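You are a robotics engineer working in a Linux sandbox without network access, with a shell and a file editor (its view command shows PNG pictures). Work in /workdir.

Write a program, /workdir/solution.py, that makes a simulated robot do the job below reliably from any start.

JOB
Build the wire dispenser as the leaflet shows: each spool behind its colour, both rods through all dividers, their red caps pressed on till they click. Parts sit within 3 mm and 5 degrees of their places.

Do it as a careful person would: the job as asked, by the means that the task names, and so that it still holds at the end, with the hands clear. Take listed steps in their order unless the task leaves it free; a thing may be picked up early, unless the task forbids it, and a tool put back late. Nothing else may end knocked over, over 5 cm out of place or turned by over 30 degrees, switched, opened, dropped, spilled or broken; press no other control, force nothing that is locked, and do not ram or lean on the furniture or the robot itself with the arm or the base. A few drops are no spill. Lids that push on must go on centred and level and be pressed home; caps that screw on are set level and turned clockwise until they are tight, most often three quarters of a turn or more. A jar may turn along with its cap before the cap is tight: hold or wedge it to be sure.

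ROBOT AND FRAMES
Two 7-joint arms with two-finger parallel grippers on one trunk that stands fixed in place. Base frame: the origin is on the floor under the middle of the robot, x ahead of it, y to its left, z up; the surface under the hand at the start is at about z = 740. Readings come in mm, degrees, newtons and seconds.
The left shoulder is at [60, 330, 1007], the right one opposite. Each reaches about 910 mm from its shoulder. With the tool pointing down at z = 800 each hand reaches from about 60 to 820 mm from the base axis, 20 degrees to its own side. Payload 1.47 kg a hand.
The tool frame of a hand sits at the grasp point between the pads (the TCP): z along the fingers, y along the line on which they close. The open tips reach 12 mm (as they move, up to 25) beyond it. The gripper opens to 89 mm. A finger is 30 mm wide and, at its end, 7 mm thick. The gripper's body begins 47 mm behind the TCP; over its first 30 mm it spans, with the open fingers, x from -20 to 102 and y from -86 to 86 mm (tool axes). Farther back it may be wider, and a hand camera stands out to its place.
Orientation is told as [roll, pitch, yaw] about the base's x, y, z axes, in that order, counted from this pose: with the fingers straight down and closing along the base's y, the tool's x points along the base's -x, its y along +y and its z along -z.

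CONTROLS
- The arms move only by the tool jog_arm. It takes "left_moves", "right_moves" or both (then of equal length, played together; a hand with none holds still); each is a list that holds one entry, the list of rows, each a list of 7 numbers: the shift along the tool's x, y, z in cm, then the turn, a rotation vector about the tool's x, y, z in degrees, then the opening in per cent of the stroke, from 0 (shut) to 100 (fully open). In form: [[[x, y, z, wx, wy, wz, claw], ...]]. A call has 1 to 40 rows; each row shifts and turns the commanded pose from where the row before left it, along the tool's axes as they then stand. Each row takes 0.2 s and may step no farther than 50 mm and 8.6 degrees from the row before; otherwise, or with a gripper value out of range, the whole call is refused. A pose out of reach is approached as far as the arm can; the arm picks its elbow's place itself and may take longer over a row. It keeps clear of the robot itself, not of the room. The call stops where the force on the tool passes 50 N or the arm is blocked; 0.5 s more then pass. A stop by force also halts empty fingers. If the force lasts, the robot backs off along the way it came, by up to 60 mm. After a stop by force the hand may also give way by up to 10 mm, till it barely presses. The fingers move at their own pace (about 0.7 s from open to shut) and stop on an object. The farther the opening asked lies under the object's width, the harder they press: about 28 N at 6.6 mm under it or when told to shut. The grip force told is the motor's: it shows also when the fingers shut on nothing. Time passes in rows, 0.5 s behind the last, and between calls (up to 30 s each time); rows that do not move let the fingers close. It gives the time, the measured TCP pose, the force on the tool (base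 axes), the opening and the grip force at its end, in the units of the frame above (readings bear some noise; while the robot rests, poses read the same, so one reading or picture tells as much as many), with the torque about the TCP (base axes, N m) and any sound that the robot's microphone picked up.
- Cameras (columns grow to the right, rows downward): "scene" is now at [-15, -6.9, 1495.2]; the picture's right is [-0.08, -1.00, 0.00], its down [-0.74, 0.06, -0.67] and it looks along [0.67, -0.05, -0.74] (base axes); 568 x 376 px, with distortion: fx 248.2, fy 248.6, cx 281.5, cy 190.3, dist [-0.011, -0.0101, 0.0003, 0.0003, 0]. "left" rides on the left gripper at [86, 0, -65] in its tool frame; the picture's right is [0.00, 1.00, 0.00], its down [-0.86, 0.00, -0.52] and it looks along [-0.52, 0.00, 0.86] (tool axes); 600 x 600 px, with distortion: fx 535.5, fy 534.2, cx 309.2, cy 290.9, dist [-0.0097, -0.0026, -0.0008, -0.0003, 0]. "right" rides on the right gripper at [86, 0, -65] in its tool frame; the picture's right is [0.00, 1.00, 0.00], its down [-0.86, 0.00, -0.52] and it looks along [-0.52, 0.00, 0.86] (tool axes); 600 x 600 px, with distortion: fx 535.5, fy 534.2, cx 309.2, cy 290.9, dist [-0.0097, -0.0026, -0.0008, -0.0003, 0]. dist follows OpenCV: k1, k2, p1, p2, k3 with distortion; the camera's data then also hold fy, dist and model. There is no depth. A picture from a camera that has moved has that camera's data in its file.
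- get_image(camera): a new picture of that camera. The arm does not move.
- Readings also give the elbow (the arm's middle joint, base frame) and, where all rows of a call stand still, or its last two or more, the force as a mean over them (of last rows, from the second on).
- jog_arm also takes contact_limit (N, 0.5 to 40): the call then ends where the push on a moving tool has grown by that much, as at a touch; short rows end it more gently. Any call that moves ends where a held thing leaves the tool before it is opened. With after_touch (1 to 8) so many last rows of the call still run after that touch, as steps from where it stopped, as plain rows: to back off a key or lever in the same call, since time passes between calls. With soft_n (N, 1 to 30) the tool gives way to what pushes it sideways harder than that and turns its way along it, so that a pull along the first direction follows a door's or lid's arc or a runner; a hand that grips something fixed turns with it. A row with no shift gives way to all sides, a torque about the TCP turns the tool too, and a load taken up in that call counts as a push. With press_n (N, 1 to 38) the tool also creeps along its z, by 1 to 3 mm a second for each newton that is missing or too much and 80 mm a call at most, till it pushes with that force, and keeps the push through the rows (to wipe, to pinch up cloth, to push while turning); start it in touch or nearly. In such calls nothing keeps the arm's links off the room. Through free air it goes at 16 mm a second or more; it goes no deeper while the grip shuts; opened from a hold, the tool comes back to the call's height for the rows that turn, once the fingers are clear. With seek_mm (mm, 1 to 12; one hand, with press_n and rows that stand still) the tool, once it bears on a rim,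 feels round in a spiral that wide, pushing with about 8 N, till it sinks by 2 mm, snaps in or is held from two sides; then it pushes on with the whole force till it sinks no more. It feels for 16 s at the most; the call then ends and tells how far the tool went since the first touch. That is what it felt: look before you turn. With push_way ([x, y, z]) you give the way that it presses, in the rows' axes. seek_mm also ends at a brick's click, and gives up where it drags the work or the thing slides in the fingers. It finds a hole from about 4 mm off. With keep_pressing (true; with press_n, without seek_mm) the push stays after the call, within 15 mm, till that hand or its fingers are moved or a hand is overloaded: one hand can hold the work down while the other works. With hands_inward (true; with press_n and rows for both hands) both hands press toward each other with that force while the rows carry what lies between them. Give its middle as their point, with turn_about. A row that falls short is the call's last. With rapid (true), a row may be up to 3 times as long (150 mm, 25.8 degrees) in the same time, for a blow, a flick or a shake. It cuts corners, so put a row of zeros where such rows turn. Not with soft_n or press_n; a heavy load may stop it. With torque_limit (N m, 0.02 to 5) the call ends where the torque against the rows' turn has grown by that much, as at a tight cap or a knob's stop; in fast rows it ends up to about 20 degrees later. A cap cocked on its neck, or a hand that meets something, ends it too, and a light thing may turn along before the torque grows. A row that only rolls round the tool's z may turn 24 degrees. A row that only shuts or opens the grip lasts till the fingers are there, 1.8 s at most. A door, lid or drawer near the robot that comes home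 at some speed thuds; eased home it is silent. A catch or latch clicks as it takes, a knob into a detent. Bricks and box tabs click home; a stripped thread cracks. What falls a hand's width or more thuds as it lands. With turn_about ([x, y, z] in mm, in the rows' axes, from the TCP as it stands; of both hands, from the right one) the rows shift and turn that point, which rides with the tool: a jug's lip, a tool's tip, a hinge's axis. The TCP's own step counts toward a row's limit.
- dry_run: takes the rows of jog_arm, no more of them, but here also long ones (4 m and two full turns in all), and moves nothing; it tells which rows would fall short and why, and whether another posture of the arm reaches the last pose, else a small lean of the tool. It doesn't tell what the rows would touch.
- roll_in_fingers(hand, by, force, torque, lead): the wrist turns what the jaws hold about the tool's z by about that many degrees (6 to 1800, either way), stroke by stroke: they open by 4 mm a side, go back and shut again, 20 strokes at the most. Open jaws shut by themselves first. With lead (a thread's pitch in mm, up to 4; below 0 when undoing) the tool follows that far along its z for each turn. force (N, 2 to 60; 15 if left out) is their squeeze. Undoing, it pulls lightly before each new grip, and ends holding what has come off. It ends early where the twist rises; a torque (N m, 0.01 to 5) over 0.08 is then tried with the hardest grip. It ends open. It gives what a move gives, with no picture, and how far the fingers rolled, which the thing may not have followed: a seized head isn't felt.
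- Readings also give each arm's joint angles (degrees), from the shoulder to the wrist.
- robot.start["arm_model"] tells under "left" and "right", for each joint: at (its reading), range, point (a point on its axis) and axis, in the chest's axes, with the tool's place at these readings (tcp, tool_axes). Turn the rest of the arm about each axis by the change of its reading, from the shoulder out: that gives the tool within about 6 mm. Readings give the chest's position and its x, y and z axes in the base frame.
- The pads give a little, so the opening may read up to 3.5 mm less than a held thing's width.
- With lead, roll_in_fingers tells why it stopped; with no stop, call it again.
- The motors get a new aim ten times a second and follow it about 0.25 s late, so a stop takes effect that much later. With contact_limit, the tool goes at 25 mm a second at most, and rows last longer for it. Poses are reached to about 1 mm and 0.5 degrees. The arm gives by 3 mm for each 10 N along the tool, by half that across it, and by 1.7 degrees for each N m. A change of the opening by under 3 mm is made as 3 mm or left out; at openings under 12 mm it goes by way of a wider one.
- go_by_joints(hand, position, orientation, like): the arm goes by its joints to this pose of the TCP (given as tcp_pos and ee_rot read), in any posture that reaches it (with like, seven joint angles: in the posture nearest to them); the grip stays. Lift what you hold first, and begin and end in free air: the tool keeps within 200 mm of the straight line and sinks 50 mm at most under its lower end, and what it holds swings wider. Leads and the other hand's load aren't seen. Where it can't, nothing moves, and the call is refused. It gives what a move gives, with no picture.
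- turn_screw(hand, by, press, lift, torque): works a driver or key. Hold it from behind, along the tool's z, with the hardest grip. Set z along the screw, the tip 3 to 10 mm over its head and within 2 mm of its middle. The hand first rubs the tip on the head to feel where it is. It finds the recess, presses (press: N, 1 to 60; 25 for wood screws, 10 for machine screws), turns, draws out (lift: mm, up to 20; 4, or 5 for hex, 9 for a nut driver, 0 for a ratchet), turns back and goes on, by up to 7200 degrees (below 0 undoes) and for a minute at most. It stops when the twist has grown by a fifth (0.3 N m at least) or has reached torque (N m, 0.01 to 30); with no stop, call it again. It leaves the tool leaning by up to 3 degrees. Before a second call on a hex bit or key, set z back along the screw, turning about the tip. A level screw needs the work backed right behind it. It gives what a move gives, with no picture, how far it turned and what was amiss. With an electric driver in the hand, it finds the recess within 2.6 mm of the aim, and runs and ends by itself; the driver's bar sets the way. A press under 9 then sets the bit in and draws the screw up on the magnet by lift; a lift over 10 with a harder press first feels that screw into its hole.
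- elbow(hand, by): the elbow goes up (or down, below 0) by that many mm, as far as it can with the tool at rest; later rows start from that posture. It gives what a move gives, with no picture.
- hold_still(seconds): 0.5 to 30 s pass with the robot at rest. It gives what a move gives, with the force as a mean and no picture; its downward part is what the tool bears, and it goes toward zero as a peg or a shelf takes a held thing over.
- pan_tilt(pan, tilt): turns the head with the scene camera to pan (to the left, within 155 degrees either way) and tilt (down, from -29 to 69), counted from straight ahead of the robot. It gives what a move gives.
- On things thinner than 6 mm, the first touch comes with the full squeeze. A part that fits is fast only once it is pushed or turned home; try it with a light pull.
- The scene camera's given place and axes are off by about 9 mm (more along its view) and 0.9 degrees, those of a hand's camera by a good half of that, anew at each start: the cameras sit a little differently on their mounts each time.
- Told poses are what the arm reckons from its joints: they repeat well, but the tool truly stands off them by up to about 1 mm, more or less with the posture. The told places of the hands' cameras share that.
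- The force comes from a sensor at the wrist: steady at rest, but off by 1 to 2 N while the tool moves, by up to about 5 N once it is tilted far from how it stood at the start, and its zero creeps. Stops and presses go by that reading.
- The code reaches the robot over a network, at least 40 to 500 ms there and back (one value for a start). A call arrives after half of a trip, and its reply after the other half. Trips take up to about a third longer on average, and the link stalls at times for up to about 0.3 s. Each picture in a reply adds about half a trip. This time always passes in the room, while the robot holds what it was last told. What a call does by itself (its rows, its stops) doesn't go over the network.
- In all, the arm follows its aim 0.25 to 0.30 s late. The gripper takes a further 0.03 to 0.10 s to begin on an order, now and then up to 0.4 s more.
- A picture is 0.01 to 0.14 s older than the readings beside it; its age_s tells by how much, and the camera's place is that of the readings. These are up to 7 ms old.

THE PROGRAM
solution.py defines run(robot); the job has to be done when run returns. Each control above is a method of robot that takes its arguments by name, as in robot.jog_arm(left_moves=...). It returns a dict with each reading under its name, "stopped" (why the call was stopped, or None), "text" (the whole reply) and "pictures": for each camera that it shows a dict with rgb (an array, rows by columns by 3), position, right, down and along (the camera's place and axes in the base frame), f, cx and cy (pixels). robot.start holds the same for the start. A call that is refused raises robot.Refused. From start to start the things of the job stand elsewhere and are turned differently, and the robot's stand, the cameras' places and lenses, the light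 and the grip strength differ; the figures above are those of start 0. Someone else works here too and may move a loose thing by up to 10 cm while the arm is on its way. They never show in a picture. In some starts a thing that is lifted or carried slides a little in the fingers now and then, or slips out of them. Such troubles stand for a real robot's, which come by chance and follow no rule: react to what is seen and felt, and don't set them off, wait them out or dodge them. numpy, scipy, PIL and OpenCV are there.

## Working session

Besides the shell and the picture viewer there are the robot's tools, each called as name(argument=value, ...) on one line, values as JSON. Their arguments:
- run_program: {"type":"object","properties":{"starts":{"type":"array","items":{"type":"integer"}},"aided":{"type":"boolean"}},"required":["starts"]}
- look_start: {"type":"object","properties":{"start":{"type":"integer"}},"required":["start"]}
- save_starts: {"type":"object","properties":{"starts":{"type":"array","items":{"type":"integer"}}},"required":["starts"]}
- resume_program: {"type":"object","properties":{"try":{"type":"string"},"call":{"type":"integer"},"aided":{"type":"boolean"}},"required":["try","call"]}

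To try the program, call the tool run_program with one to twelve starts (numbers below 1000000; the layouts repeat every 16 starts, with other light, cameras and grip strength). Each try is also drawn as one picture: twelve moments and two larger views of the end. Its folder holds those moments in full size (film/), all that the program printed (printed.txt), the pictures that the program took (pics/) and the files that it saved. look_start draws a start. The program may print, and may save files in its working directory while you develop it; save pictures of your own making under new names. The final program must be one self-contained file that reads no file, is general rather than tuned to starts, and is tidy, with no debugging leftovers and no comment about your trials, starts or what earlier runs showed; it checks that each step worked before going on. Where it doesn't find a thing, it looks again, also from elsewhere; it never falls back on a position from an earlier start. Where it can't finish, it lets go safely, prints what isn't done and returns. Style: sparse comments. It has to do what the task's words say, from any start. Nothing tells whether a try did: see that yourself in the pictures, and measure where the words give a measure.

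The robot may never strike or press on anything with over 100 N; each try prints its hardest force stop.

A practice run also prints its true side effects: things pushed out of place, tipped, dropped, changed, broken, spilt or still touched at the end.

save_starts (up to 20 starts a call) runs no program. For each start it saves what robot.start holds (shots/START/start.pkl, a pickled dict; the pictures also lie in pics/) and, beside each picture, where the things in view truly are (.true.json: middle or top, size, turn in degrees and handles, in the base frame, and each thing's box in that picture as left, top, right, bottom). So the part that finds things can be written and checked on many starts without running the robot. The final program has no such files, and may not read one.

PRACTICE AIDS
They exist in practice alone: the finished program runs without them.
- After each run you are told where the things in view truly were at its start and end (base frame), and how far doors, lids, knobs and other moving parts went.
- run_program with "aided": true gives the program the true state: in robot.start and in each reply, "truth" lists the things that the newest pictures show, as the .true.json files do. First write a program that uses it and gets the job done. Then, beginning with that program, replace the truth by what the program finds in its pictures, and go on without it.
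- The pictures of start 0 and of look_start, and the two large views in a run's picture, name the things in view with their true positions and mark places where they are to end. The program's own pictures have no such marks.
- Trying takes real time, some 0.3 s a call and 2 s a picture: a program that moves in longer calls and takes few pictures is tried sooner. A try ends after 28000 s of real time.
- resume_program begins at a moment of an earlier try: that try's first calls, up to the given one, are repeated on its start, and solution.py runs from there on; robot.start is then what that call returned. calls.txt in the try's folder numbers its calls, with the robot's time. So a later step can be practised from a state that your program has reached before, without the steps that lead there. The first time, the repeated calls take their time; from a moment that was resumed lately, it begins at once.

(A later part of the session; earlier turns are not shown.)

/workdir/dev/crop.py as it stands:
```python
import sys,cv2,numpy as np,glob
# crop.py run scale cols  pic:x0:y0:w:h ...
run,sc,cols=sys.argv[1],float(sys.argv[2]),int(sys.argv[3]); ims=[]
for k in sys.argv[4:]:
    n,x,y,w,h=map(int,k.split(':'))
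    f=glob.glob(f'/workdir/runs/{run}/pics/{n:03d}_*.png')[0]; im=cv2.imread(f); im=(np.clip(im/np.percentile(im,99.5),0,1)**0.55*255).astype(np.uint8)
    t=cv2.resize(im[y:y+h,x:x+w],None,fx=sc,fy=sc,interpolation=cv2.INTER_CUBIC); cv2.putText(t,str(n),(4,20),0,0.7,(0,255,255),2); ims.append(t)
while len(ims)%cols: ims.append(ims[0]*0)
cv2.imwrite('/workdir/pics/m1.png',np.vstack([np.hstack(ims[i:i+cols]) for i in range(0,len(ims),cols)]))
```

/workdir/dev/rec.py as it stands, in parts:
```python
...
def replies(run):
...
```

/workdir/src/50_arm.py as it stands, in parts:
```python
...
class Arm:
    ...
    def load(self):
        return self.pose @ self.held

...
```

View /workdir/pics/m1.png

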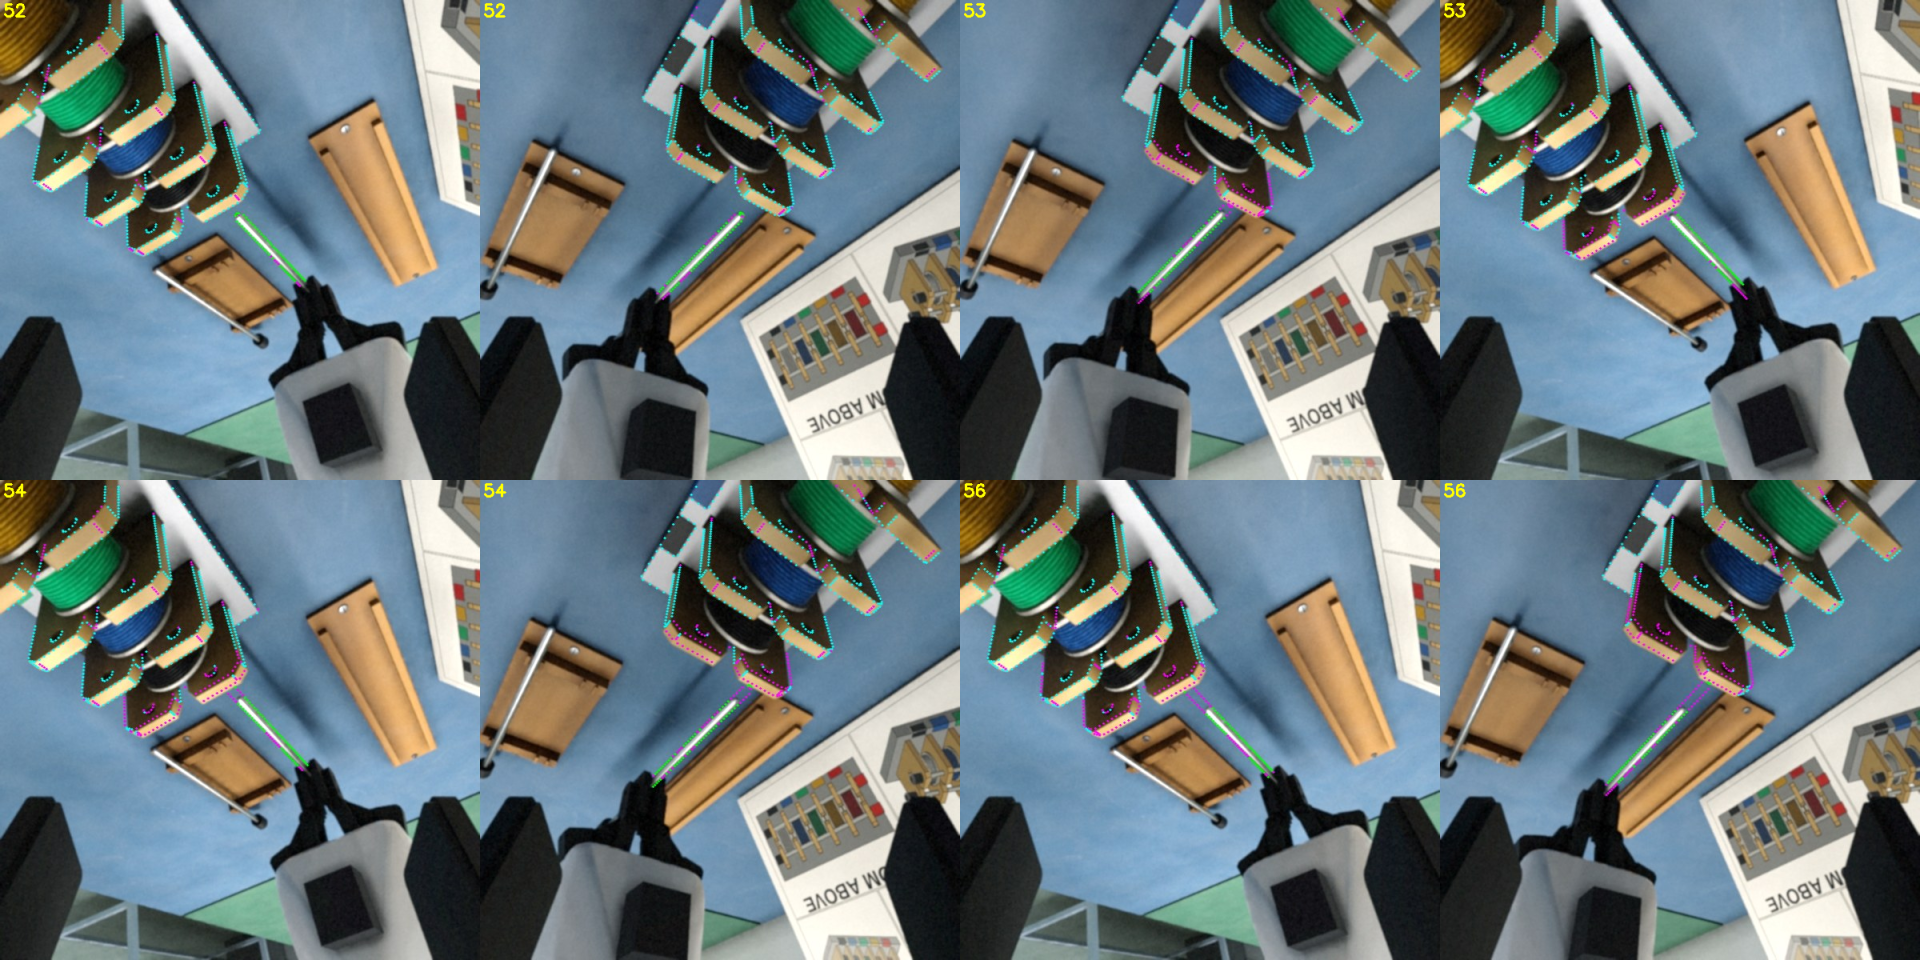

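```bash
cd /workdir && ls runs/016_start18/pics/*.png | head -5; ls runs/016_start18/pics/*.png | wc -l; grep -c ' pic ' runs/016_start18/log.txt; sed -i "s|f=glob.glob(f'/workdir/runs/{run}/pics/{n:03d}_\*.png')\[0\]|f=[g for g in sorted(glob.glob(f'/workdir/runs/{run}/pics/*.png'),key=lambda g:int(g.split('/')[-1].split('_')[0])) if not g.split('/')[-1].startswith('000')][n-1]|" dev/crop.py; python3 dev/crop.py 016_start18 2.2 3 133:170:60:290:260 134:170:60:290:260 141:170:60:290:260 132:60:100:290:260 135:60:100:290:260 140:60:100:290:260
```

```text
runs/016_start18/pics/000_left.png
runs/016_start18/pics/000_right.png
runs/016_start18/pics/000_scene.png
runs/016_start18/pics/023_left.png
runs/016_start18/pics/029_right.png
169
166
```

View /workdir/pics/m1.png

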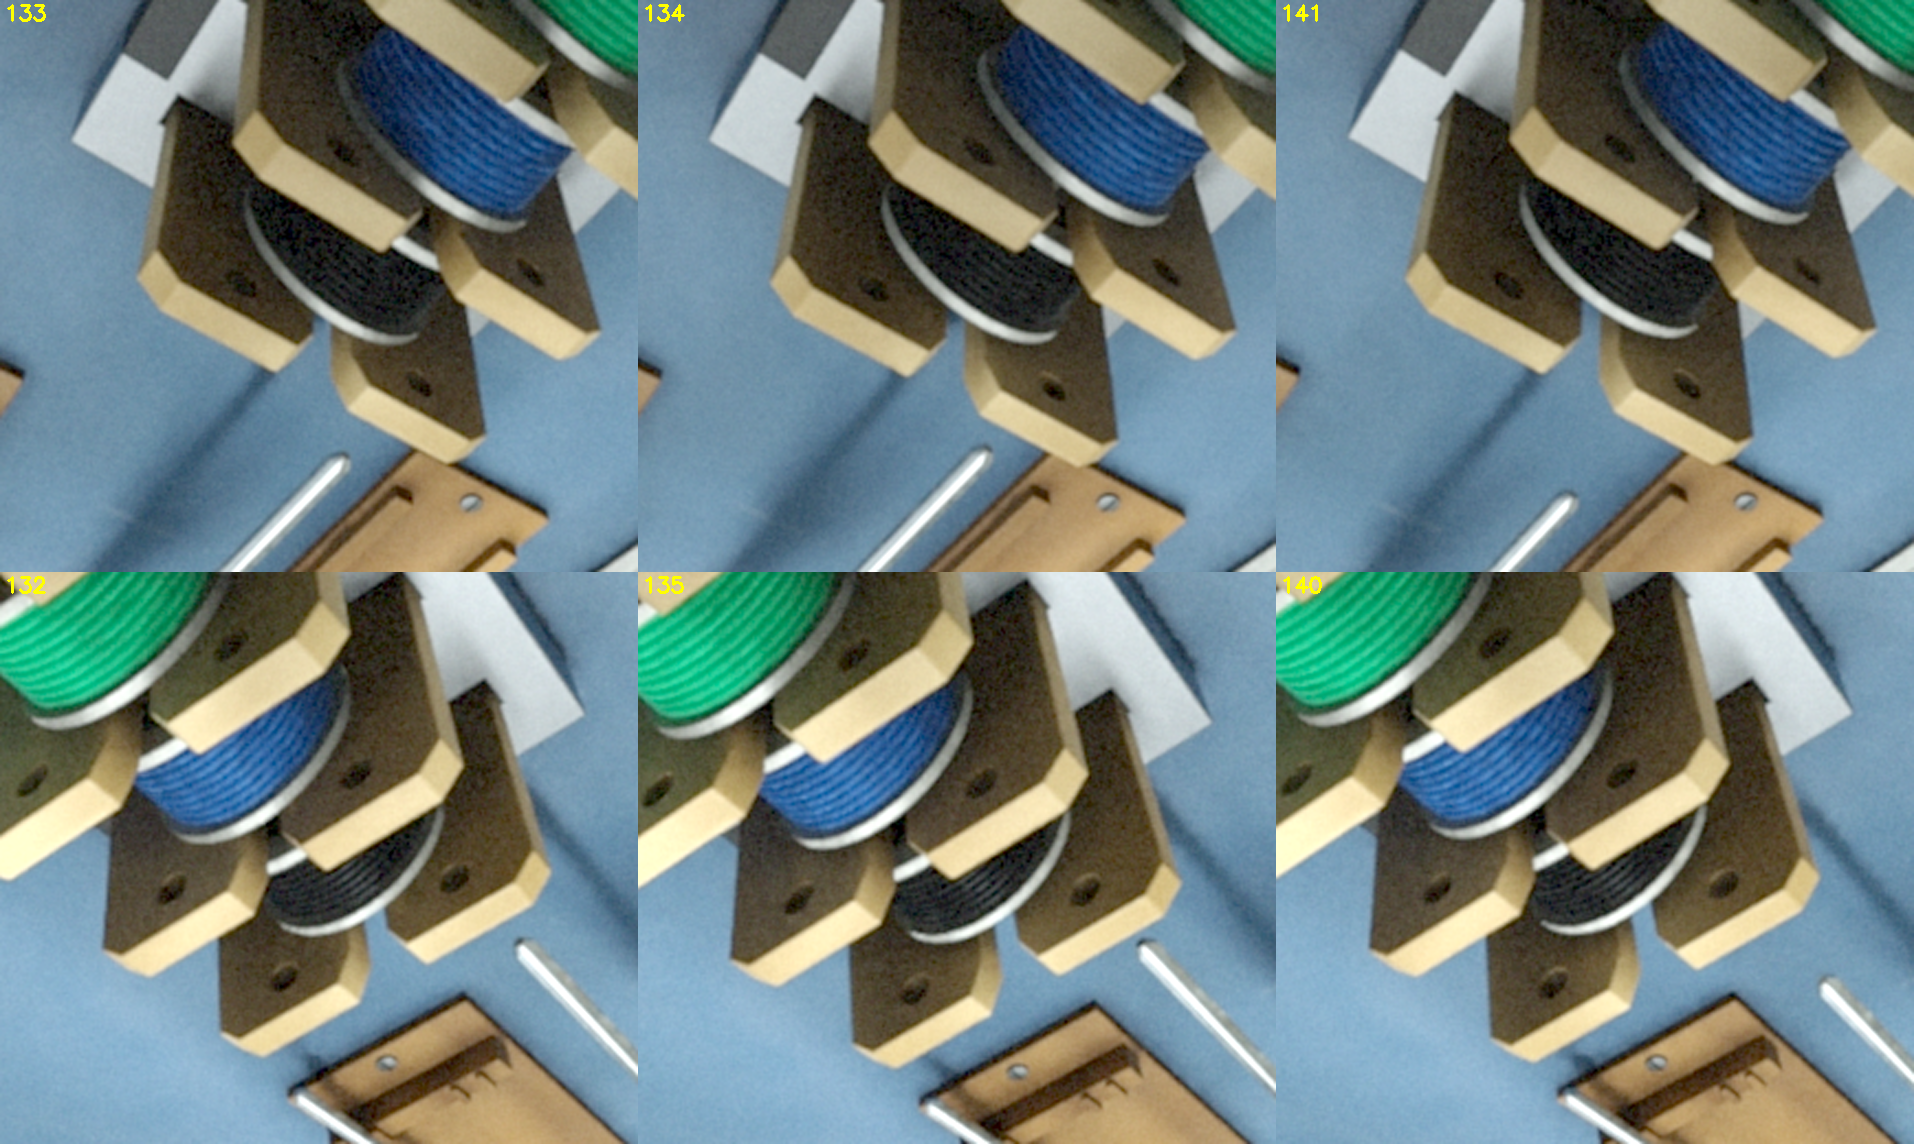

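```bash
cd /workdir && ls runs; for r in runs/01[2-6]_start*; do echo "$r: $(sed -n '/== .*rod/,$p' $r/log.txt | grep '^== \|  ended' | sed 's/ call.*//; s/ended//; s/ \+/ /g' | cut -c1-32 | tr '\n' ' ' | cut -c1-420)"; done; python3 - <<'E'
import pickle
f=open('/workdir/runs/016_start18/replies.pkl','rb'); L=[]
while True:
    try: L.append(pickle.load(f))
    except EOFError: break
for i in (473,474,484): print(L[i][2]['text']); print()
E
```

```text
002_start1
003_start0
004_start0
005_start0
006_start0
007_start0
007_start11
007_start3
007_start6
008_start0
009_start11
009_start3
009_start4
009_start7
010_start11
010_start13
010_start2
010_start7
011_start11
012_start16
012_start17
012_start18
012_start19
012_start20
012_start21
012_start22
012_start23
012_start24
012_start25
012_start26
012_start27
013_start16
014_start21
015_start27
016_start18
016_start20
016_start22
016_start26
runs/012_start16: == the rear rod  [ 0.33 -190.68 -0.27]  [ 0.08 -191.15 -0.4 ]  [ 0.75 -101.83 -0.18] == the front rod  [ 0.11 -102.5 0.41] == the cap of the rear rod  [ 0.38 1.72 -0.25] [ 0.1 0.4 -0 == the cap of the front rod  [-0.11 2.37 -0.25] [-0.3 -1.4 0 
runs/012_start17: == the rear rod  [ -0.18 -194.9 -0.21]  [ 0.68 -191.53 -0.64]  [ 1.94 -190.77 -0.01]  [ -1.01 -194.48 -0.09]  [ 0.83 -193.61 1.56]  [ 0.27 -106.82 -0.79] == the front rod  [ 0.41 -102.54 0.76] == the cap of the rear rod  [-0.44 1.13 0.65] [ 0.1 2.8 -0. == the cap of the front rod  [ 0.15 0.99 -0.23] [-0.3 2.3 0. 
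runs/012_start18: 
runs/012_start19: == the rear rod  [ -0.59 -102.65 0.52] == the front rod  [ -0.28 -101.93 0.43] == the cap of the rear rod  [0.41 0.02 0.13] [0.2 1.1 0.5]  == the cap of the front rod  [ 0.27 -0. -0.27] [-0.2 0.3 0.4 
runs/012_start20: 
runs/012_start21: == the rear rod  [ 0.33 -192.8 0.78]  [ -0.6 -102.23 1.56] == the front rod  [ 0.1 -102.59 1.57] == the cap of the rear rod  [0.14 1.24 1.45] [ 0.9 2.7 -0.5 == the cap of the front rod  [ 0.31 1.12 -0.02] [ 0.7 2.5 -0 
runs/012_start22: 
runs/012_start23: == the rear rod  [ -0.07 -102.13 -0.19] == the front rod  [ -1.25 -102.57 0.39] == the cap of the rear rod  [0.11 0.27 0.46] [-0.3 -0.2 0.  == the cap of the front rod  [ 0.72 0.09 -0.12] [0.1 0. 0.2] 
runs/012_start24: == the rear rod  [ -0.48 -194.96 -0.29]  [ -0.21 -192.7 0. ]  [ 1.08 -189.56 -0.58]  [ -1.8 -187.33 -0.12]  [ -0.25 -183.06 1.1 ]  [ -0.22 -179.11 -0.57]  [ 1.23 -176.89 1.69]  [ -1.03 -173.58 -1.56]  [ 1.87 -171.66 -1.84]  [ -1.05 -173.31 1.45]  [ -0.03 -167.87 -1.3 ]  [ 0.4 -163.72 -0.81]  [ 0.8 -162.34 -0.9 ]  [ -1.32 -158.24 -0.43]  [ 0.04 -156.39 1.14]  [ 0.45 -154.82 -0.97]  [ 1.76 -153.02 0.37]  [ -1.38 -149.5
runs/012_start25: 
runs/012_start26: == the rear rod  [ -0.23 -138.97 0.77]  [ -1.2 -153.44 1.9 ]  [ 1.15 -192.74 0.67]  [ -1.95 -190.38 0.4 ]  [ 0.21 -186.18 1.86]  [ -0.06 -182.44 -1.73]  [ 2.09 -178.21 2.42]  [ -1.1 -174.45 -0.95]  [ 1.92 -171.02 -1.44]  [ -0.29 -167.06 0.84]  [ 0.36 -161.73 0.1 ]  [ -0.41 -162.24 -0.13]  [ 1.22 -158.3 0.04]  [ -1.5 -158.84 -0.05]  [ 0.45 -161.95 1.21]  [ -0.54 -162.26 -1.84]  [ 0.84 -162.82 -0.36]  [ -1.29 -163.72 -
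runs/012_start27: == the rear rod  [ -0.22 -190.98 0.44]  [ -0.49 -189.79 -0.28]  [ 1.16 -191.38 0.07]  [ -1.93 -190.79 -0.67]  [ -0.02 -191.87 1.87]  [ 0.08 -156.26 -0.62]  [ 0.15 -191.04 1.78]  [ -1.05 -190.79 -1.82]  [ 1.28 -190.38 -1.65]  [ -1.13 -102.78 -0.29] == the front rod  [ 0.02 -102.11 -1.37] == the cap of the rear rod  [ 0.17 0.8 -0.03] [ 0.5 2. -0.4 == the cap of the front rod  [0.95 0.82 0.24] [ 0.9 1.4 -0.7 
runs/013_start16: 
runs/014_start21: 
runs/015_start27: 
runs/016_start18: == the rear rod  [ 0.45 -190.1 0.06]  [ 0.56 -182.8 0.17]  [ 1.51 -175. -0.2 ]  [ -1.93 -168.8 0.19]  [ -0.06 -101.75 0.71] 
runs/016_start20: == the rear rod  [ -0.44 -102.55 -0.49] == the front rod  [ 0.24 -102.47 -0.54] == the cap of the rear rod  [-0.71 0.85 0.03] [0. 1.8 0. ]  == the cap of the front rod  [-0.6 0.77 0.12] [-0.2 2. 0.2]  
runs/016_start22: == the rear rod  [ -0.22 -101.97 0.47] == the front rod  [ 0.31 -102.5 0.21] == the cap of the rear rod  [0.15 1.17 0.1 ] [-0.5 2.6 0.2] == the cap of the front rod  [ 0.14 1.25 -0.26] [-0.2 2.4 -0 
runs/016_start26: 
time_s: 685.2
left_tcp_pos: [588.4, 56.2, 980.6]
left_ee_rot: [0.2, -14.1, -89.9]
left_ft_force: [-0.4, -0.3, 0.3]
left_mean force: [-0.39, -0.35, 0.25]
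left_torque: [0.05, -0.05, 0.0]
left_opening: 88.8
left_grip_force: 0.0
left_joint angles: [35.4, 20.0, -14.9, 91.6, 20.0, 65.0, 103.7]
left_elbow: [187.8, 255.9, 1264.9]
right_tcp_pos: [611.1, -289.7, 835.9]
right_ee_rot: [0.0, 0.0, 89.9]
right_ft_force: [0.9, -0.2, 0.0]
right_mean force: [0.88, -0.07, -0.01]
right_torque: [0.06, 0.11, -0.01]
right_opening: 5.7
right_grip_force: 27.1
right_joint angles: [4.1, 24.4, 0.0, 107.2, 0.0, 48.3, 94.3]
right_elbow: [227.9, -318.1, 1251.9]
right joints allow a turn about the tool's z of: [120.0, -300.0]
chest position: [0.1, -0.1, 1007.1]
chest axes: [[1.0, 0.0, 0.0], [0.0, 1.0, 0.0], [0.0, 0.0, 1.0]]
head pan, tilt: [-7.2, 49.8]

time_s: 687.8
left_tcp_pos: [588.3, 56.3, 980.6]
left_ee_rot: [0.2, -14.1, -89.9]
left_ft_force: [-0.5, -0.3, 0.2]
left_torque: [0.04, -0.07, 0.0]
left_opening: 88.8
left_grip_force: 0.2
left_joint angles: [35.4, 20.0, -14.9, 91.6, 20.0, 65.0, 103.7]
left_elbow: [187.8, 255.9, 1264.9]
right_tcp_pos: [611.8, -279.8, 836.4]
right_ee_rot: [0.0, 0.3, 89.9]
right_ft_force: [0.5, 0.4, 0.3]
right_torque: [0.05, 0.06, 0.0]
right_opening: 5.7
right_grip_force: 26.6
right_joint angles: [5.2, 24.7, 0.1, 106.7, -0.4, 48.7, 95.7]
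right_elbow: [229.1, -314.0, 1250.9]
right joints allow a turn about the tool's z of: [110.0, -310.0]
chest position: [0.1, -0.1, 1007.1]
chest axes: [[1.0, 0.0, 0.0], [0.0, 1.0, 0.0], [0.0, 0.0, 1.0]]
head pan, tilt: [-7.2, 49.8]
stopped in row 10 (right hand): the force on the tool changed by as much as was asked; the commanded pose now lies on the row's line, as far along as the tool got

time_s: 704.2
left_tcp_pos: [587.6, 55.9, 981.0]
left_ee_rot: [0.3, -14.0, -89.8]
left_ft_force: [-0.7, -0.4, 0.2]
left_torque: [0.06, -0.09, 0.01]
left_opening: 88.8
left_grip_force: 0.1
left_joint angles: [30.8, 19.4, -9.3, 92.0, 17.7, 64.3, 105.3]
left_elbow: [190.1, 262.0, 1266.0]
right_tcp_pos: [612.2, -279.6, 836.1]
right_ee_rot: [0.0, 0.3, 90.0]
right_ft_force: [-0.2, 0.6, 0.7]
right_torque: [0.07, 0.01, 0.04]
right_opening: 5.7
right_grip_force: 27.1
right_joint angles: [5.4, 24.8, -0.2, 106.6, -0.3, 48.7, 95.5]
right_elbow: [230.1, -314.2, 1251.1]
right joints allow a turn about the tool's z of: [110.0, -300.0]
chest position: [0.1, -0.1, 1007.1]
chest axes: [[1.0, 0.0, 0.0], [0.0, 1.0, 0.0], [0.0, 0.0, 1.0]]
head pan, tilt: [-7.2, 49.8]
stopped in row 3 (right hand): the force on the tool changed by as much as was asked; the commanded pose now lies on the row's line, as far along as the tool got
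```

```bash
cd /workdir && cat src/30_view.py; sed -n 1,120p src/40_find.py
```

```text
# ---------------------------------------------------------------- pictures

class View:
    """A picture with its camera's pose and the solids known to stand in it, all in one frame."""

    def __init__(self, picture, mount=np.eye(4), gains=np.ones(3), solids=()):
        u, _, vt = np.linalg.svd(np.array([picture[k] for k in ('right', 'down', 'along')], float).T)
        self.told = frame(picture['position'], u @ vt)
        self.pose = self.told @ mount
        self.focal = np.array([picture['f'], picture.get('fy', picture['f'])], float)
        self.centre = np.array([picture['cx'], picture['cy']], float)
        self.dist = np.array(picture.get('dist', np.zeros(5)), float)
        self.solids = list(solids)
        rgb = cv2.GaussianBlur(np.asarray(picture['rgb'], np.float32), (0, 0), 0.8) * np.float32(gains)
        self.rgb = rgb * np.float32(70.0 / max(rgb.mean(), 1.0))
        self.size = np.array(rgb.shape[1::-1])
        self.hsv = cv2.cvtColor(cv2.GaussianBlur(self.rgb, (0, 0), 0.9), cv2.COLOR_RGB2HSV)
        # Highlights on steel leave the tint alone, so shiny parts are outlined in it.
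        self.tint = 2.5 * (self.rgb - 0.92 * self.rgb.mean(2, keepdims=True))
        self.gradients = {}

    @property
    def eye(self):
        return self.pose[:3, 3]

    def move_by(self, T):
        self.pose = T @ self.pose
        self.solids = [(T @ pose, lo, hi) for pose, lo, hi in self.solids]

    def project(self, P):
        q = (np.asarray(P, float) - self.eye) @ self.pose[:3, :3]
        depth = np.maximum(q[..., 2], 1.0)
        x, y = np.clip(q[..., 0] / depth, -1.6, 1.6), np.clip(q[..., 1] / depth, -1.6, 1.6)
        k1, k2, p1, p2, k3 = self.dist
        r2 = x * x + y * y
        g = 1 + r2 * (k1 + r2 * (k2 + r2 * k3))
        bent = np.stack([x * g + 2 * p1 * x * y + p2 * (r2 + 2 * x * x),
                         y * g + p1 * (r2 + 2 * y * y) + 2 * p2 * x * y], -1)
        return bent * self.focal + self.centre

    def on_level(self, uv, z):
        K = np.array([[self.focal[0], 0, self.centre[0]], [0, self.focal[1], self.centre[1]], [0, 0, 1]])
        flat = cv2.undistortPoints(np.array(uv, float).reshape(-1, 1, 2), K, self.dist)[:, 0]
        ray = np.c_[flat, np.ones(len(flat))] @ self.pose[:3, :3].T
        return self.eye + ray * ((z - self.eye[2]) / np.minimum(ray[:, 2], -0.05))[:, None]

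    def inside(self, uv, margin=0):
        return ((uv >= margin) & (uv <= self.size - 1 - margin)).all(-1)

    def shows(self, P, solids=(), margin=4):
        return self.inside(self.project(P), margin) & ~hidden(self.eye, P, self.solids + list(solids))

    def colour_at(self, P):
        return sample(self.rgb, self.project(P))

    def slopes(self, blur, shiny):
        if (blur, shiny) not in self.gradients:
            soft = cv2.GaussianBlur(self.tint / 80 if shiny else np.log(self.rgb + 12), (0, 0), blur)
            self.gradients[blur, shiny] = [cv2.Sobel(soft, -1, *d) * blur / 8 for d in ((1, 0), (0, 1))]
        return self.gradients[blur, shiny]

    def plan(self, z, step):
        """The picture as a map of the level z: the points, their colours, and which of them are seen."""
        rim = self.on_level(np.array([(0, 0), (0, 1), (1, 0), (1, 1)]) * (self.size - 1), z)[:, :2]
        lo, hi = np.maximum(rim.min(0), self.eye[:2] - 450), np.minimum(rim.max(0), self.eye[:2] + 450)
        x, y = np.meshgrid(np.arange(lo[0], hi[0], step), np.arange(lo[1], hi[1], step))
        P = np.stack([x, y, np.full_like(x, z)], -1)
        return P, self.colour_at(P), self.shows(P.reshape(-1, 3), margin=1).reshape(x.shape)


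def sample(image, uv):
    uv = np.asarray(uv, np.float32)
    flat = uv.reshape(-1, 2)
    padded = np.resize(flat, (len(flat) // 1000 + 1, 1000, 2))
    out = cv2.remap(image, padded, None, cv2.INTER_LINEAR, borderMode=cv2.BORDER_REPLICATE)
    return out.reshape(-1, *image.shape[2:])[:len(flat)].reshape(*uv.shape[:-1], *image.shape[2:])


def visible_edges(shape, view, pose, solids):
    P, T = shape.seen_from(apply(inv(pose), view.eye))
    keep = view.shows(apply(pose, P), solids, margin=6)
    return P[keep], T[keep]


def find_edges(shape, view, pose, P, T, reach):
    """For each model point, the best colour step within reach pixels across its edge."""
    uv = view.project(apply(pose, P))
    along = unit(view.project(apply(pose, P + 0.3 * T)) - uv)
    across = np.c_[-along[:, 1], along[:, 0]]
    s = np.arange(-reach - 1, reach + 1.01, 0.5)
    grid = uv[:, None] + s[:, None] * across[:, None]
    image = view.tint if shape.shiny else view.rgb
    profile = np.mean([sample(image, grid + k * along[:, None]) for k in (-2, -1, 0, 1, 2)], 0)
    step = np.linalg.norm(profile[:, 2:] - profile[:, :-2], axis=2)
    floor = 0.035 * np.linalg.norm(profile[:, 2:-2], axis=2) + (3.0 if shape.shiny else 1.5)
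    a, b, c, s = step[:, :-2], step[:, 1:-1], step[:, 2:], s[2:-2]
    merit = np.where((b >= a) & (b >= c) & (b > floor), np.sqrt(b) * np.exp(-0.7 * (s / reach) ** 2), 0)
    i = np.arange(len(P)), merit.argmax(1)
    at = s[i[1]] + 0.25 * (a[i] - c[i]) / np.minimum(a[i] - 2 * b[i] + c[i], -1e-6)
    return uv + at[:, None] * across, across, merit[i] > 0, at


def misfit(view, pose, P, uv, across):
    return ((view.project(apply(pose, P)) - uv) * across).sum(1)


def match(shape, view, pose, solids, reach):
    P, T = visible_edges(shape, view, pose, solids)
    if not len(P):
        return P, np.zeros((0, 2)), np.zeros((0, 2))
    uv, across, found, _ = find_edges(shape, view, pose, P, T, reach)
    return P[found], uv[found], across[found]


def support(shape, views, pose, solids=()):
    """The share of the model's visible edge points that lie on an edge in the pictures."""
    hits = []
    for view in views:
        P, T = visible_edges(shape, view, pose, solids)
        if len(P):
            _, _, found, at = find_edges(shape, view, pose, P, T, 3)
            hits += list(found & (np.abs(at) < 1.3))
    return np.sum(hits) / max(len(hits), 20)


def solve(residuals, x, prior, scale):
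    """Gauss-Newton with Cauchy weights; prior is the spread allowed to each unknown."""
    for _ in range(4):
        r = residuals(x)
        J = np.stack([(residuals(x + 1e-3 * e) - r) / 1e-3 for e in np.eye(len(x))], 1)
        w = 1 / (1 + (r / scale) ** 2) / max(scale, 1.0) ** 2 if scale else np.ones(len(r))
        x = x - np.linalg.solve(J.T @ (J * w[:, None]) + np.diag(prior ** -2.0), J.T @ (w * r) + x / prior ** 2)
    return x


def fit(shape, views, pose, prior, solids=(), reaches=(8, 5, 3, 2)):
    x, prior = np.zeros(6), np.array(prior, float)
    for reach in reaches:
        pairs = [(view, match(shape, view, pose @ nudge(x), solids, reach)) for view in views]

        def residuals(x):
            at = pose @ nudge(x)
            return np.concatenate([misfit(view, at, *m) for view, m in pairs])

        x = solve(residuals, x, prior, max(0.6, reach / 4))
    pose = pose @ nudge(x)
    return pose, support(shape, views, pose, solids)


def edge_strength(gx, gy, c, s, floor):
    """From -1 to 1: how plainly the slopes gx, gy show an edge that runs along (c, s)."""
    across, along = np.linalg.norm(gy * c - gx * s, axis=-1), np.linalg.norm(gx * c + gy * s, axis=-1)
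    return (across - along) / (across + along + floor)


def outline_score(shape, view, trials, P, T, blur):
    gx, gy = view.slopes(blur, shape.shiny)
    uv, ahead = (view.project(np.einsum('nij,mj->nmi', trials[:, :3, :3], Q) + trials[:, None, :3, 3])
                 for Q in (P, P + T))
    along = unit(ahead - uv)
    return (view.inside(uv) * edge_strength(sample(gx, uv), sample(gy, uv), along[..., :1], along[..., 1:], 0.12)).mean(1)


def vote(shape, views, pose, trials, solids=(), blur=2.0):
    """How well the outline lies on edges at each of the trial poses near pose."""
    total = np.zeros(len(trials))
    for view in views:
        P, T = visible_edges(shape, view, pose, solids)
        if len(P) >= 8:
            pick = np.linspace(0, len(P) - 1, min(len(P), 110)).astype(int)
            total += outline_score(shape, view, trials, P[pick], T[pick], blur)
    return total


def search(shape, views, pose, spans, prior, solids=(), keep=4):
    """Tries a grid of offsets (half span, step) about pose and fits the best few."""
    axes = [np.arange(-span, span + 1e-6, step) if span else [0.0] for span, step in spans]
    grid = np.array(list(itertools.product(*axes)))
    trials = jolted(pose, grid)
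    score, steps, fits = vote(shape, views, pose, trials, solids), np.array([s for _, s in spans]), []
    for _ in range(keep):
        best = score.argmax()
        fits.append(fit(shape, views, trials[best], prior, solids, (6, 4, 3, 2)))
        score[(np.abs(grid - grid[best]) < 1.5 * steps + 1e-6).all(1)] = -np.inf
    return max(fits, key=lambda f: f[1])


# ---------------------------------------------------------------- finding things

def traits(rgb):
    """Blueness and greyness, which hardly depend on the light."""
    log = np.log(rgb + 4)
    blue = log[..., 2] - log[..., 0]
    return blue, log.mean(-1)


def spot_base(view, top_z, loaded):
    """Candidate poses of the base, by matching its plan against the picture's."""
    step = 2.0
    P, rgb, seen = view.plan(top_z, step)
    blue, light = traits(rgb)
    table = np.median(np.sort(blue[seen])[seen.sum() // 2:])
    plain = np.clip((table - blue) / 0.45, 0, 1)
    bright = np.clip((light - np.median(light[seen]) + 0.35) / 0.35, 0, 1)
    tinted = np.clip((np.ptp(np.log(rgb + 4), axis=-1) - 0.75) / 0.4, 0, 1)
    grey = np.where(seen, 2 * plain * bright * (1 - tinted) - 1, 0).astype(np.float32)
    half = 70
    grey = cv2.copyMakeBorder(grey, half, half, half, half, cv2.BORDER_CONSTANT)
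    u, v = np.meshgrid(*[np.arange(-half, half + 1) * step] * 2)
    found = []
    for yaw in range(-180, 180, 4):
        c, s = np.cos(np.radians(yaw)), np.sin(np.radians(yaw))
        x, y = c * u + s * v, c * v - s * u
        plate = (abs(x) < 58) & (abs(y) < 108)
        middle = (abs(x) < 42) & (abs(y) < OUTER)
        tags = plate & (x < -46) & (abs(y) < 82) & (abs(wrap(y, PITCH)) < 12)
        slots = middle & (abs(wrap(y + PITCH / 2, PITCH)) < 4.4)
        around = (abs(x) < 68) & (abs(y) < 118) & ~plate
        margin = plate & ~tags & ~middle
        pattern = margin / margin.sum() - 0.6 * around / around.sum() - 0.4 * tags / tags.sum()
        if not loaded:
            pattern += 0.5 * (middle & ~slots) / (middle & ~slots).sum() - 0.5 * slots / slots.sum()
        score = cv2.matchTemplate(grey, pattern.astype(np.float32), cv2.TM_CCORR)
        at = np.unravel_index(score.argmax(), score.shape)
        found.append((score[at] / (2 if loaded else 3), shift(*P[at]) @ turn(z=yaw)))
    found.sort(key=lambda f: -f[0])
    return [pose for score, pose in found[:3] if score > 0.35]


def base_in(view, top_z, load=()):
    model = Group([(BASE, np.eye(4)), *load], (BASE, DIVIDER))
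    prior = (10, 10, 1.0 if load else 10, 0.5, 0.5, 4)
    # Until a camera is calibrated, the base may show well above or below its true level.
    for rise in (0,) if load else (0, 12, -12, 24, -24):
        fits = [fit(model, [view], pose, prior, (), (10, 6, 3, 2)) for pose in spot_base(view, top_z + rise, bool(load))]
        pose, share = max(fits, key=lambda f: f[1], default=(None, 0))
        if share > 0.7:
            return pose
    return None


def calibrate(views, poses):
    """The camera's true seat on the hand and the base's pose, from the base as found in each view."""
    pairs = [match(BASE, view, pose, (), 2) for view, pose in zip(views, poses)]
    mount, base = inv(views[0].told) @ views[0].pose, level(poses[0])
    prior = np.r_[7, 7, 10, 0.7, 0.7, 0.7, 20, 20, 20, 0.1, 0.1, 5, [0.35, 0.35, 0.35, 0.08, 0.08, 0.08] * len(views)]

    def residuals(x):
        out = []
        for view, pair, wobble in zip(views, pairs, x[12:].reshape(-1, 6)):
            view.pose = view.told @ mount @ nudge(x[:6])
            out.append(misfit(view, base @ nudge(x[6:12]) @ nudge(wobble), *pair))
        return np.concatenate(out)

    x = solve(residuals, solve(residuals, np.zeros(len(prior)), prior, None), prior, 0.8)
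    if np.median(np.abs(residuals(x))) > 0.7 or np.abs(x[12:] / prior[12:]).max() > 6:
        return None
    return mount @ nudge(x[:6]), level(base @ nudge(x[6:12]))


def white_gains(view, base):
    P = apply(base, [(x, y, 0) for x in range(-36, 37, 8) for y in BAYS])
    grey = np.median(view.colour_at(P[view.shows(P)]), 0)
    return grey.mean() / grey


def colour_costs(rgb, white):
    """How unlike each of the five colours a sample is."""
    hue, saturation, value = cv2.cvtColor(np.float32([[rgb]]), cv2.COLOR_RGB2HSV)[0, 0]
    chroma = saturation * value / white
    pale = max(0.0, 1 - chroma / 0.16)
    return [abs(wrap(hue - h)) / 40 + 2 * pale for h in HUES.values()] + [chroma / 0.12 + max(0, value / white - 0.55)]


def tag_colours(view, base):
    """The colour of each bay, from left to right."""
    white = np.median(view.colour_at(apply(base, [(-40, y, 0) for y in BAYS])))
    tags = [np.median(view.colour_at(apply(base, [(x, y + d, 0) for x in (-55, -52, -49) for d in (-7, 0, 7)])), 0)
            for y in BAYS]
    costs = np.array([colour_costs(rgb, white) for rgb in tags])
    return [COLOURS[i] for i in linear_sum_assignment(costs)[1]]


def wire_colour(view, pose):
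    eye = apply(inv(pose), view.eye)
    angles = np.arctan2(eye[2], eye[0]) + np.linspace(-0.7, 0.7, 9)

    def band(radius, ys):
        return view.colour_at(apply(pose, [(radius * np.cos(a), y, radius * np.sin(a)) for a in angles for y in ys]))

    white = np.percentile(band(25, (-11.3, 11.3)).min(1), 65)
    wire = np.median(band(22.3, (-4, -2, 0, 2, 4)), 0)
    costs = colour_costs(wire, white)
    return COLOURS[int(np.argmin(costs))] if min(costs) < 1.2 and white > 1.25 * wire.min() else None


def masks(view):
    """Pixel classes; the leaflet and the known solids are left out of the others."""
    hue, saturation, value = cv2.split(view.hsv)
    table = (abs(wrap(hue - 212)) < 22) & (saturation > 0.2)
    level_v, level_s = (np.median(c[table]) if table.any() else np.median(c) for c in (value, saturation))
    u, v = np.meshgrid(*(np.arange(0, n, 4) for n in view.size))
    ground = view.on_level(np.c_[u.ravel(), v.ravel()], TABLE_Z)
    free = cv2.resize(np.uint8(~hidden(view.eye, ground, view.solids)).reshape(u.shape), tuple(view.size))
    paper, leaflet = np.uint8((saturation < 0.16) & (value > 0.85 * level_v)) * free, np.zeros_like(free)
    paper = cv2.morphologyEx(cv2.morphologyEx(paper, cv2.MORPH_CLOSE, np.ones((5, 5))), cv2.MORPH_OPEN, np.ones((5, 5)))
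```

```bash
cd /workdir && ls shots/2 shots/2/pics; python3 -c "
import json;d=json.load(open('shots/2/pics/000_scene.true.json'));print(json.dumps(d)[:2500])"; ls dev; cat dev/x_drop.py; sed -n 120,290p src/40_find.py
```

```text
shots/2:
pics
start.pkl

shots/2/pics:
000_left.json
000_left.png
000_left.true.json
000_right.json
000_right.png
000_right.true.json
000_scene.json
000_scene.png
000_scene.true.json
{"time_s": 0.0, "things": [{"name": "plywood divider", "centre": [698.0, 323.0, 787.0], "size": [8.0, 84.0, 82.0], "yaw": -90.0, "tilt": 0, "foot_top_z": [746.0, 828.0]}, {"name": "plywood divider", "centre": [698.0, 286.0, 787.0], "size": [8.0, 84.0, 82.0], "yaw": -90.0, "tilt": 0, "foot_top_z": [746.0, 828.0]}, {"name": "plywood divider", "centre": [698.0, 249.0, 787.0], "size": [8.0, 84.0, 82.0], "yaw": -90.0, "tilt": 0, "foot_top_z": [746.0, 828.0], "box": [200, 175, 209, 192]}, {"name": "plywood divider", "centre": [698.0, 212.0, 787.0], "size": [8.0, 84.0, 82.0], "yaw": -90.0, "tilt": 0, "foot_top_z": [746.0, 828.0], "box": [211, 174, 219, 191]}, {"name": "plywood divider", "centre": [698.0, 175.0, 787.0], "size": [8.0, 84.0, 82.0], "yaw": -90.0, "tilt": 0, "foot_top_z": [746.0, 828.0], "box": [221, 168, 226, 191]}, {"name": "plywood divider", "centre": [698.0, 138.0, 787.0], "size": [8.0, 84.0, 82.0], "yaw": -90.0, "tilt": 0, "foot_top_z": [746.0, 828.0], "box": [230, 170, 237, 190]}, {"name": "red spool", "centre": [699.0, -410.0, 771.0], "size": [50.0, 50.0, 34.0], "yaw": -180.0, "tilt": 90, "foot_top_z": [745.0, 797.0], "box": [361, 170, 370, 179]}, {"name": "yellow spool", "centre": [699.0, -260.0, 771.0], "size": [50.0, 50.0, 34.0], "yaw": -180.0, "tilt": 90, "foot_top_z": [745.0, 797.0], "box": [326, 169, 330, 181]}, {"name": "green spool", "centre":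 [699.0, -460.0, 771.0], "size": [50.0, 50.0, 34.0], "yaw": -180.0, "tilt": 90, "foot_top_z": [745.0, 797.0]}, {"name": "blue spool", "centre": [699.0, -310.0, 771.0], "size": [50.0, 50.0, 34.0], "yaw": -180.0, "tilt": 90, "foot_top_z": [745.0, 797.0], "box": [338, 170, 347, 181]}, {"name": "black spool", "centre": [699.0, -360.0, 771.0], "size": [50.0, 50.0, 34.0], "yaw": -180.0, "tilt": 90, "foot_top_z": [745.0, 797.0], "box": [349, 171, 359, 180]}, {"name": "locking rod", "centre": [497.0, -355.0, 761.0], "size": [16.0, 16.0, 212.0], "yaw": 0.0, "tilt": 90, "foot_top_z": [751.0, 771.0], "box": [338, 211, 396, 217]}, {"name": "locking rod", "centre": [539.0, -355.0, 761.0], "size": [16.0, 16.0, 212.0], "yaw": -180.0, "tilt": 90, "foot_top_z": [751.0, 771.0], "box": [335, 202, 392, 208]}, {"name": "rod cap", "centre": [503.0, 200.0, 758.0], "size": [16.0, 16.0, 17.0], "yaw": -173.0, "tilt": 87, "foot_top_z": [747.0, 768.0], "box": [211, 220, 217, 225]}, {"name": "rod cap", "centre": [547.0, 200.0, 758.0], "size": [16.0, 16.0, 17.0], "yaw": -173.0, "tilt": 87, "foot_top_z": [747.0, 768.0], "box": [
base.py
cal.py
cal0.pkl
cal_007_start0.pkl
cal_007_start3.pkl
cal_007_start6.pkl
crop.py
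e1.py
e2.py
e3.py
e4.py
hr.py
km.py
lg.sh
m1.py
mont.py
rec.py
s1.py
s2.py
s3.py
s4.py
shim.py
sol.py
sold.py
t1.py
t10.py
t11.py
t12.py
t13.py
t14.py
t2.py
t20.py
t21.py
t22.py
t23.py
t24.py
t25.py
t3.py
t4.py
t5.py
t6.py
t7.py
t8.py
t9.py
vis.py
x_drop.py
x_rodviews.py
def run(robot):
    import pickle
    b = Bench(robot); restore(b)
    rng = np.random.default_rng(int(abs(b.left.mount[0, 3]) * 1000)); data = []
    for step in steps_for(b):
        try:
            step.fetch(); arm = step.arm
            p = arm.aim.copy(); p[2, 3] = 937 if step.shape is DIVIDER else 900 if step.shape is SPOOL else 838
            arm.go(p)
            way = (b.base[:3, 3] - p[:3, 3]) * (1, 1, 0) * rng.uniform(0.1, 0.8) + np.r_[rng.normal(0, 15, 2), 0]
            arm.shape = arm.held = None
            goal = shift(*way) @ p @ turn(*rng.normal(0, 4, 3))
            path, arm.yaw = arm.path([goal], 30); rows = arm.rows(path)
            rows += [[0] * 6 + [60.0]] * 3
            for r in rows[-4:]: r[6] = 60.0
            b.rig.call('jog_arm', **{arm.name + '_moves': [rows]}); arm.claw = 0.6 * STROKE; arm.take_aim(arm.pose)
            b.rig.call('hold_still', seconds=2)
            at = arm.pose[:3, 3]; n = b.rig.robot.pics
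            for yaw, slant in ((180, 5), (180, 28), (130, 22)): b.look_at(arm, (*at[:2], 760), 370, yaw * arm.side, slant)
            data.append((step.name, n, at)); pickle.dump(data, open('data.pkl', 'wb'))
        except Trouble as t: print(step.name, t)
    paper = cv2.morphologyEx(cv2.morphologyEx(paper, cv2.MORPH_CLOSE, np.ones((5, 5))), cv2.MORPH_OPEN, np.ones((5, 5)))
    for outline in cv2.findContours(paper, cv2.RETR_EXTERNAL, cv2.CHAIN_APPROX_SIMPLE)[0]:
        if cv2.contourArea(outline) > 4000 and not view.inside(outline[:, 0], 2).all():
            cv2.fillConvexPoly(leaflet, cv2.convexHull(outline), 1)
    classes = {
        'red': (abs(wrap(hue)) < 14) & (saturation > 0.4) & (value > 0.35 * level_v),
        'yellow': (abs(hue - 47) < 9) & (saturation > 0.62) & (value > 0.3 * level_v),
        'green': (abs(hue - 150) < 22) & (saturation > 0.45) & (value > 0.25 * level_v),
        'blue': (abs(hue - 218) < 14) & (saturation > min(level_s + 0.14, 0.72)) & (value > 0.3 * level_v),
        'black': (value < 0.42 * level_v) & (saturation * value < 0.1 * level_v),
        'grey': (saturation < 0.55 * level_s) & (value < 0.85 * level_v) | (saturation * value < 0.09 * level_v),
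        'plywood': (hue > 32.5) & (hue < 58) & (saturation > 0.17),
        'table': table & (saturation > 0.55 * level_s),
        'thing': ~table | (saturation < 0.55 * level_s),
    }
    return {'leaflet': leaflet > 0, **{name: mask & (free > leaflet) for name, mask in classes.items()}}


def blobs(view, mask, z, least, most, thin=4.0):
    """Middles, at the level z, of the mask's patches whose area in mm2 lies in a range."""
    scale = (view.eye[2] - z) / view.focal[0]
    size = max(2, int(round(thin / scale)))
    mask = cv2.morphologyEx(np.uint8(mask), cv2.MORPH_CLOSE, np.ones((3, 3)))
    mask = cv2.morphologyEx(mask, cv2.MORPH_OPEN, cv2.getStructuringElement(cv2.MORPH_ELLIPSE, (size, size)))
    _, _, stats, middles = cv2.connectedComponentsWithStats(mask)
    out = []
    for area, uv in zip(stats[1:, cv2.CC_STAT_AREA], middles[1:]):
        P = view.on_level(uv, z)[0]
        if least < area * (((P - view.eye) @ view.pose[:3, 2]) / view.focal[0]) ** 2 < most:
            out.append(P)
    return out


def any_heading(shape, view, P, headings, spans, prior, keep=3):
    """Like search, for a thing of unknown heading near the point P."""
    grid = np.array(list(itertools.product(*[np.arange(-s, s + 1e-6, d) for s, d in spans])))
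    best = []
    for yaw in headings:
        pose = shift(*P) @ turn(z=yaw)
        trials = np.tile(pose, (len(grid), 1, 1))
        trials[:, :3, 3] = apply(pose, grid)
        score = vote(shape, [view], pose, trials)
        best.append((score.max(), trials[score.argmax()]))
    best.sort(key=lambda b: -b[0])
    return max((fit(shape, [view], pose, prior) for _, pose in best[:keep]), key=lambda f: f[1])


def distinct(found, gap):
    out = []
    for item in sorted(found, key=lambda f: -f[1]):
        if all(apart(item[0], other[0]) > gap for other in out):
            out.append(item)
    return out


def upright_dividers(view, table_z):
    wood, step, found = masks(view)['plywood'], 1.5, []
    P, rgb, seen = view.plan(table_z + 86, step)
    warm = (sample(np.float32(wood), view.project(P)) * seen).astype(np.float32)
    soft = cv2.GaussianBlur(np.log(rgb + 12), (0, 0), 0.7)
    gx, gy = (cv2.Sobel(soft, -1, *d) / 8 for d in ((1, 0), (0, 1)))
    u, v = np.meshgrid(*[np.arange(-30, 31) * step] * 2)
    best, heads = np.zeros(warm.shape), np.zeros(warm.shape)
    for yaw in range(-90, 90, 3):
        c, s = np.cos(np.radians(yaw)), np.sin(np.radians(yaw))
        x, y = c * u + s * v, c * v - s * u
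        ears = (abs(x) > 7) & (abs(x) < 40)
        edge = np.float32(seen * edge_strength(gx, gy, c, s, 0.04))
        sides = [ears * np.clip(1 - abs(y - side) / step, 0, 1) for side in (-4, 4)]
        ends = np.clip(1 - abs(abs(x) - 41) / 3, 0, 1) * (abs(y) < 3.5)
        crown = ears * (abs(y) < 3.0) * 1.0
        a, b, tips, filled = (cv2.filter2D(image, -1, np.float32(k / k.sum()))
                              for image, k in ((edge, sides[0]), (edge, sides[1]), (-edge, ends), (warm, crown)))
        score = (0.5 * (a + b) + np.minimum(a, b) + 0.5 * tips) * (filled > 0.85)
        heads[score > best], best = yaw, np.maximum(best, score)
    for _ in range(14):
        at = np.unravel_index(best.argmax(), best.shape)
        if best[at] < 0.45:
            break
        pose = shift(*P[at][:2], table_z + 4) @ turn(z=heads[at])
        near = apply(inv(pose), P)
        best[(abs(near[..., 0]) < 50) & (abs(near[..., 1]) < 7)] = 0
        found.append(upright_divider([view], pose, 9))
    return distinct([f for f in found if f[1] > 0.62], 20)


def lower_part(pose):
    """What its neighbours and the rack may hide of a standing divider."""
    top = apply(pose, DIVIDER.rows[:, 0]).max(0)
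    return [(shift(*top), np.array([-250, -250, -150.0]), np.array([250, 250, -26.0]))] if abs(pose[2, 1]) < 0.7 else []


def upright_divider(views, pose, span):
    return search(DIVIDER, views, pose, [(span, 3), (span / 2, 1.5), (3 * len(views), 3), (0, 1), (0, 1), (3, 3)],
                  (5, 3, 3, 0.4, 0.4, 2), lower_part(pose), keep=2)


def rolling_spools(view, table_z):
    """Spools that stand on their rims, as (pose, support, colour)."""
    classes, found = masks(view), []
    for colour in COLOURS:
        for P in blobs(view, classes[colour], table_z + 46, 330, 1700, 8):
            sight = unit(P - view.eye)
            P = P + sight * (table_z + 29 - P[2]) / sight[2]
            pose, share = any_heading(SPOOL, view, P, range(-90, 90, 10), [(6, 3), (8, 2), (0, 1)], (5, 5, 3, 1, 0.01, 6))
            if share > 0.55 and wire_colour(view, pose) == colour:
                found.append((pose, share, colour))
    return distinct(found, 20)


def rolling_spool(views, pose, span):
    return search(SPOOL, views, pose, [(span, 2), (span, 1), (0, 1), (0, 1), (0, 1), (3, 3)], (4, 4, 4, 1.5, 0.01, 3), keep=2)


def lying_rods(view, table_z):
    classes, found = masks(view), []
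    for P in (P for name in ('grey', 'black') for P in blobs(view, classes[name], table_z + 20, 90, 520, 9)):
        yaws = np.arange(-180, 180, 1.0)
        trials = [shift(*P) @ turn(z=yaw) @ shift(x, HEAD / 2, 0) for yaw in yaws for x in (-3, -1.5, 0, 1.5, 3)]
        sides = np.array([(x, y, 0) for x in (-3, 3) for y in np.arange(8, SHAFT - 5, 6.0)])
        score = outline_score(ROD, view, np.array(trials), sides, np.tile([0, 1.0, 0], (len(sides), 1)), 1.2)
        if score.max() > 0.2:
            pose, share = lying_rod([view], trials[score.argmax()], 6)
            if share > 0.6 and steel(view, pose):
                found.append((pose, share))
    return distinct(found, 10)


def steel(view, pose):
    """Whether a grey shaft and a black head lie at this pose."""
    shaft, head = (apply(pose, [(0, y, 0) for y in ys]) for ys in (np.arange(8, SHAFT - 5, 5.0), (-11, -7.5, -4)))
    shaft = view.colour_at(shaft[view.shows(shaft)])
    if len(shaft) < 10:
        return False
    grey = np.mean(np.ptp(shaft, axis=1) < 0.35 * shaft.max(1)) > 0.7
    return grey and (not view.shows(head).all() or np.median(view.colour_at(head)) < 0.7 * np.median(shaft))


def lying_rod(views, pose, span):
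    return search(ROD, views, pose, [(span / 2, 1), (span, 2), (6 * (len(views) > 1), 2), (0, 1), (0, 1), (1, 0.5)],
                  (3, 3, 6, 1.0, 0.01, 2), keep=2)


def lying_caps(view, table_z):
    found = []
    for P in blobs(view, masks(view)['red'], table_z + 16, 130, 480, 6):
        pose, share = any_heading(CAP, view, P, range(-90, 90, 10), [(2, 1), (2, 1), (0, 1)], (3, 3, 6, 2, 0.01, 8))
        if share > 0.6:
            found.append((pose, share))
    return distinct(found, 10)


def lying_cap(views, pose, span):
    return search(CAP, views, pose, [(span, 1.5), (span, 1.5), (3, 1.5), (0, 1), (0, 1), (0, 1)], (3, 3, 4, 3, 0.01, 4), keep=2)


def bore_shows(view, pose):
    """Whether the cap's end that faces the camera has a dark hole."""
    y = np.sign(apply(inv(pose), view.eye)[1]) * CAP_L / 2
    hole, ring = (np.median(view.colour_at(apply(pose, [(r * np.cos(a), y, r * np.sin(a)) for a in range(12)]))[:, 0])
                  for r in (1.5, 5.5))
    log('  bore', round(hole / ring, 2)) #dbg
    return hole < 0.72 * ring
```

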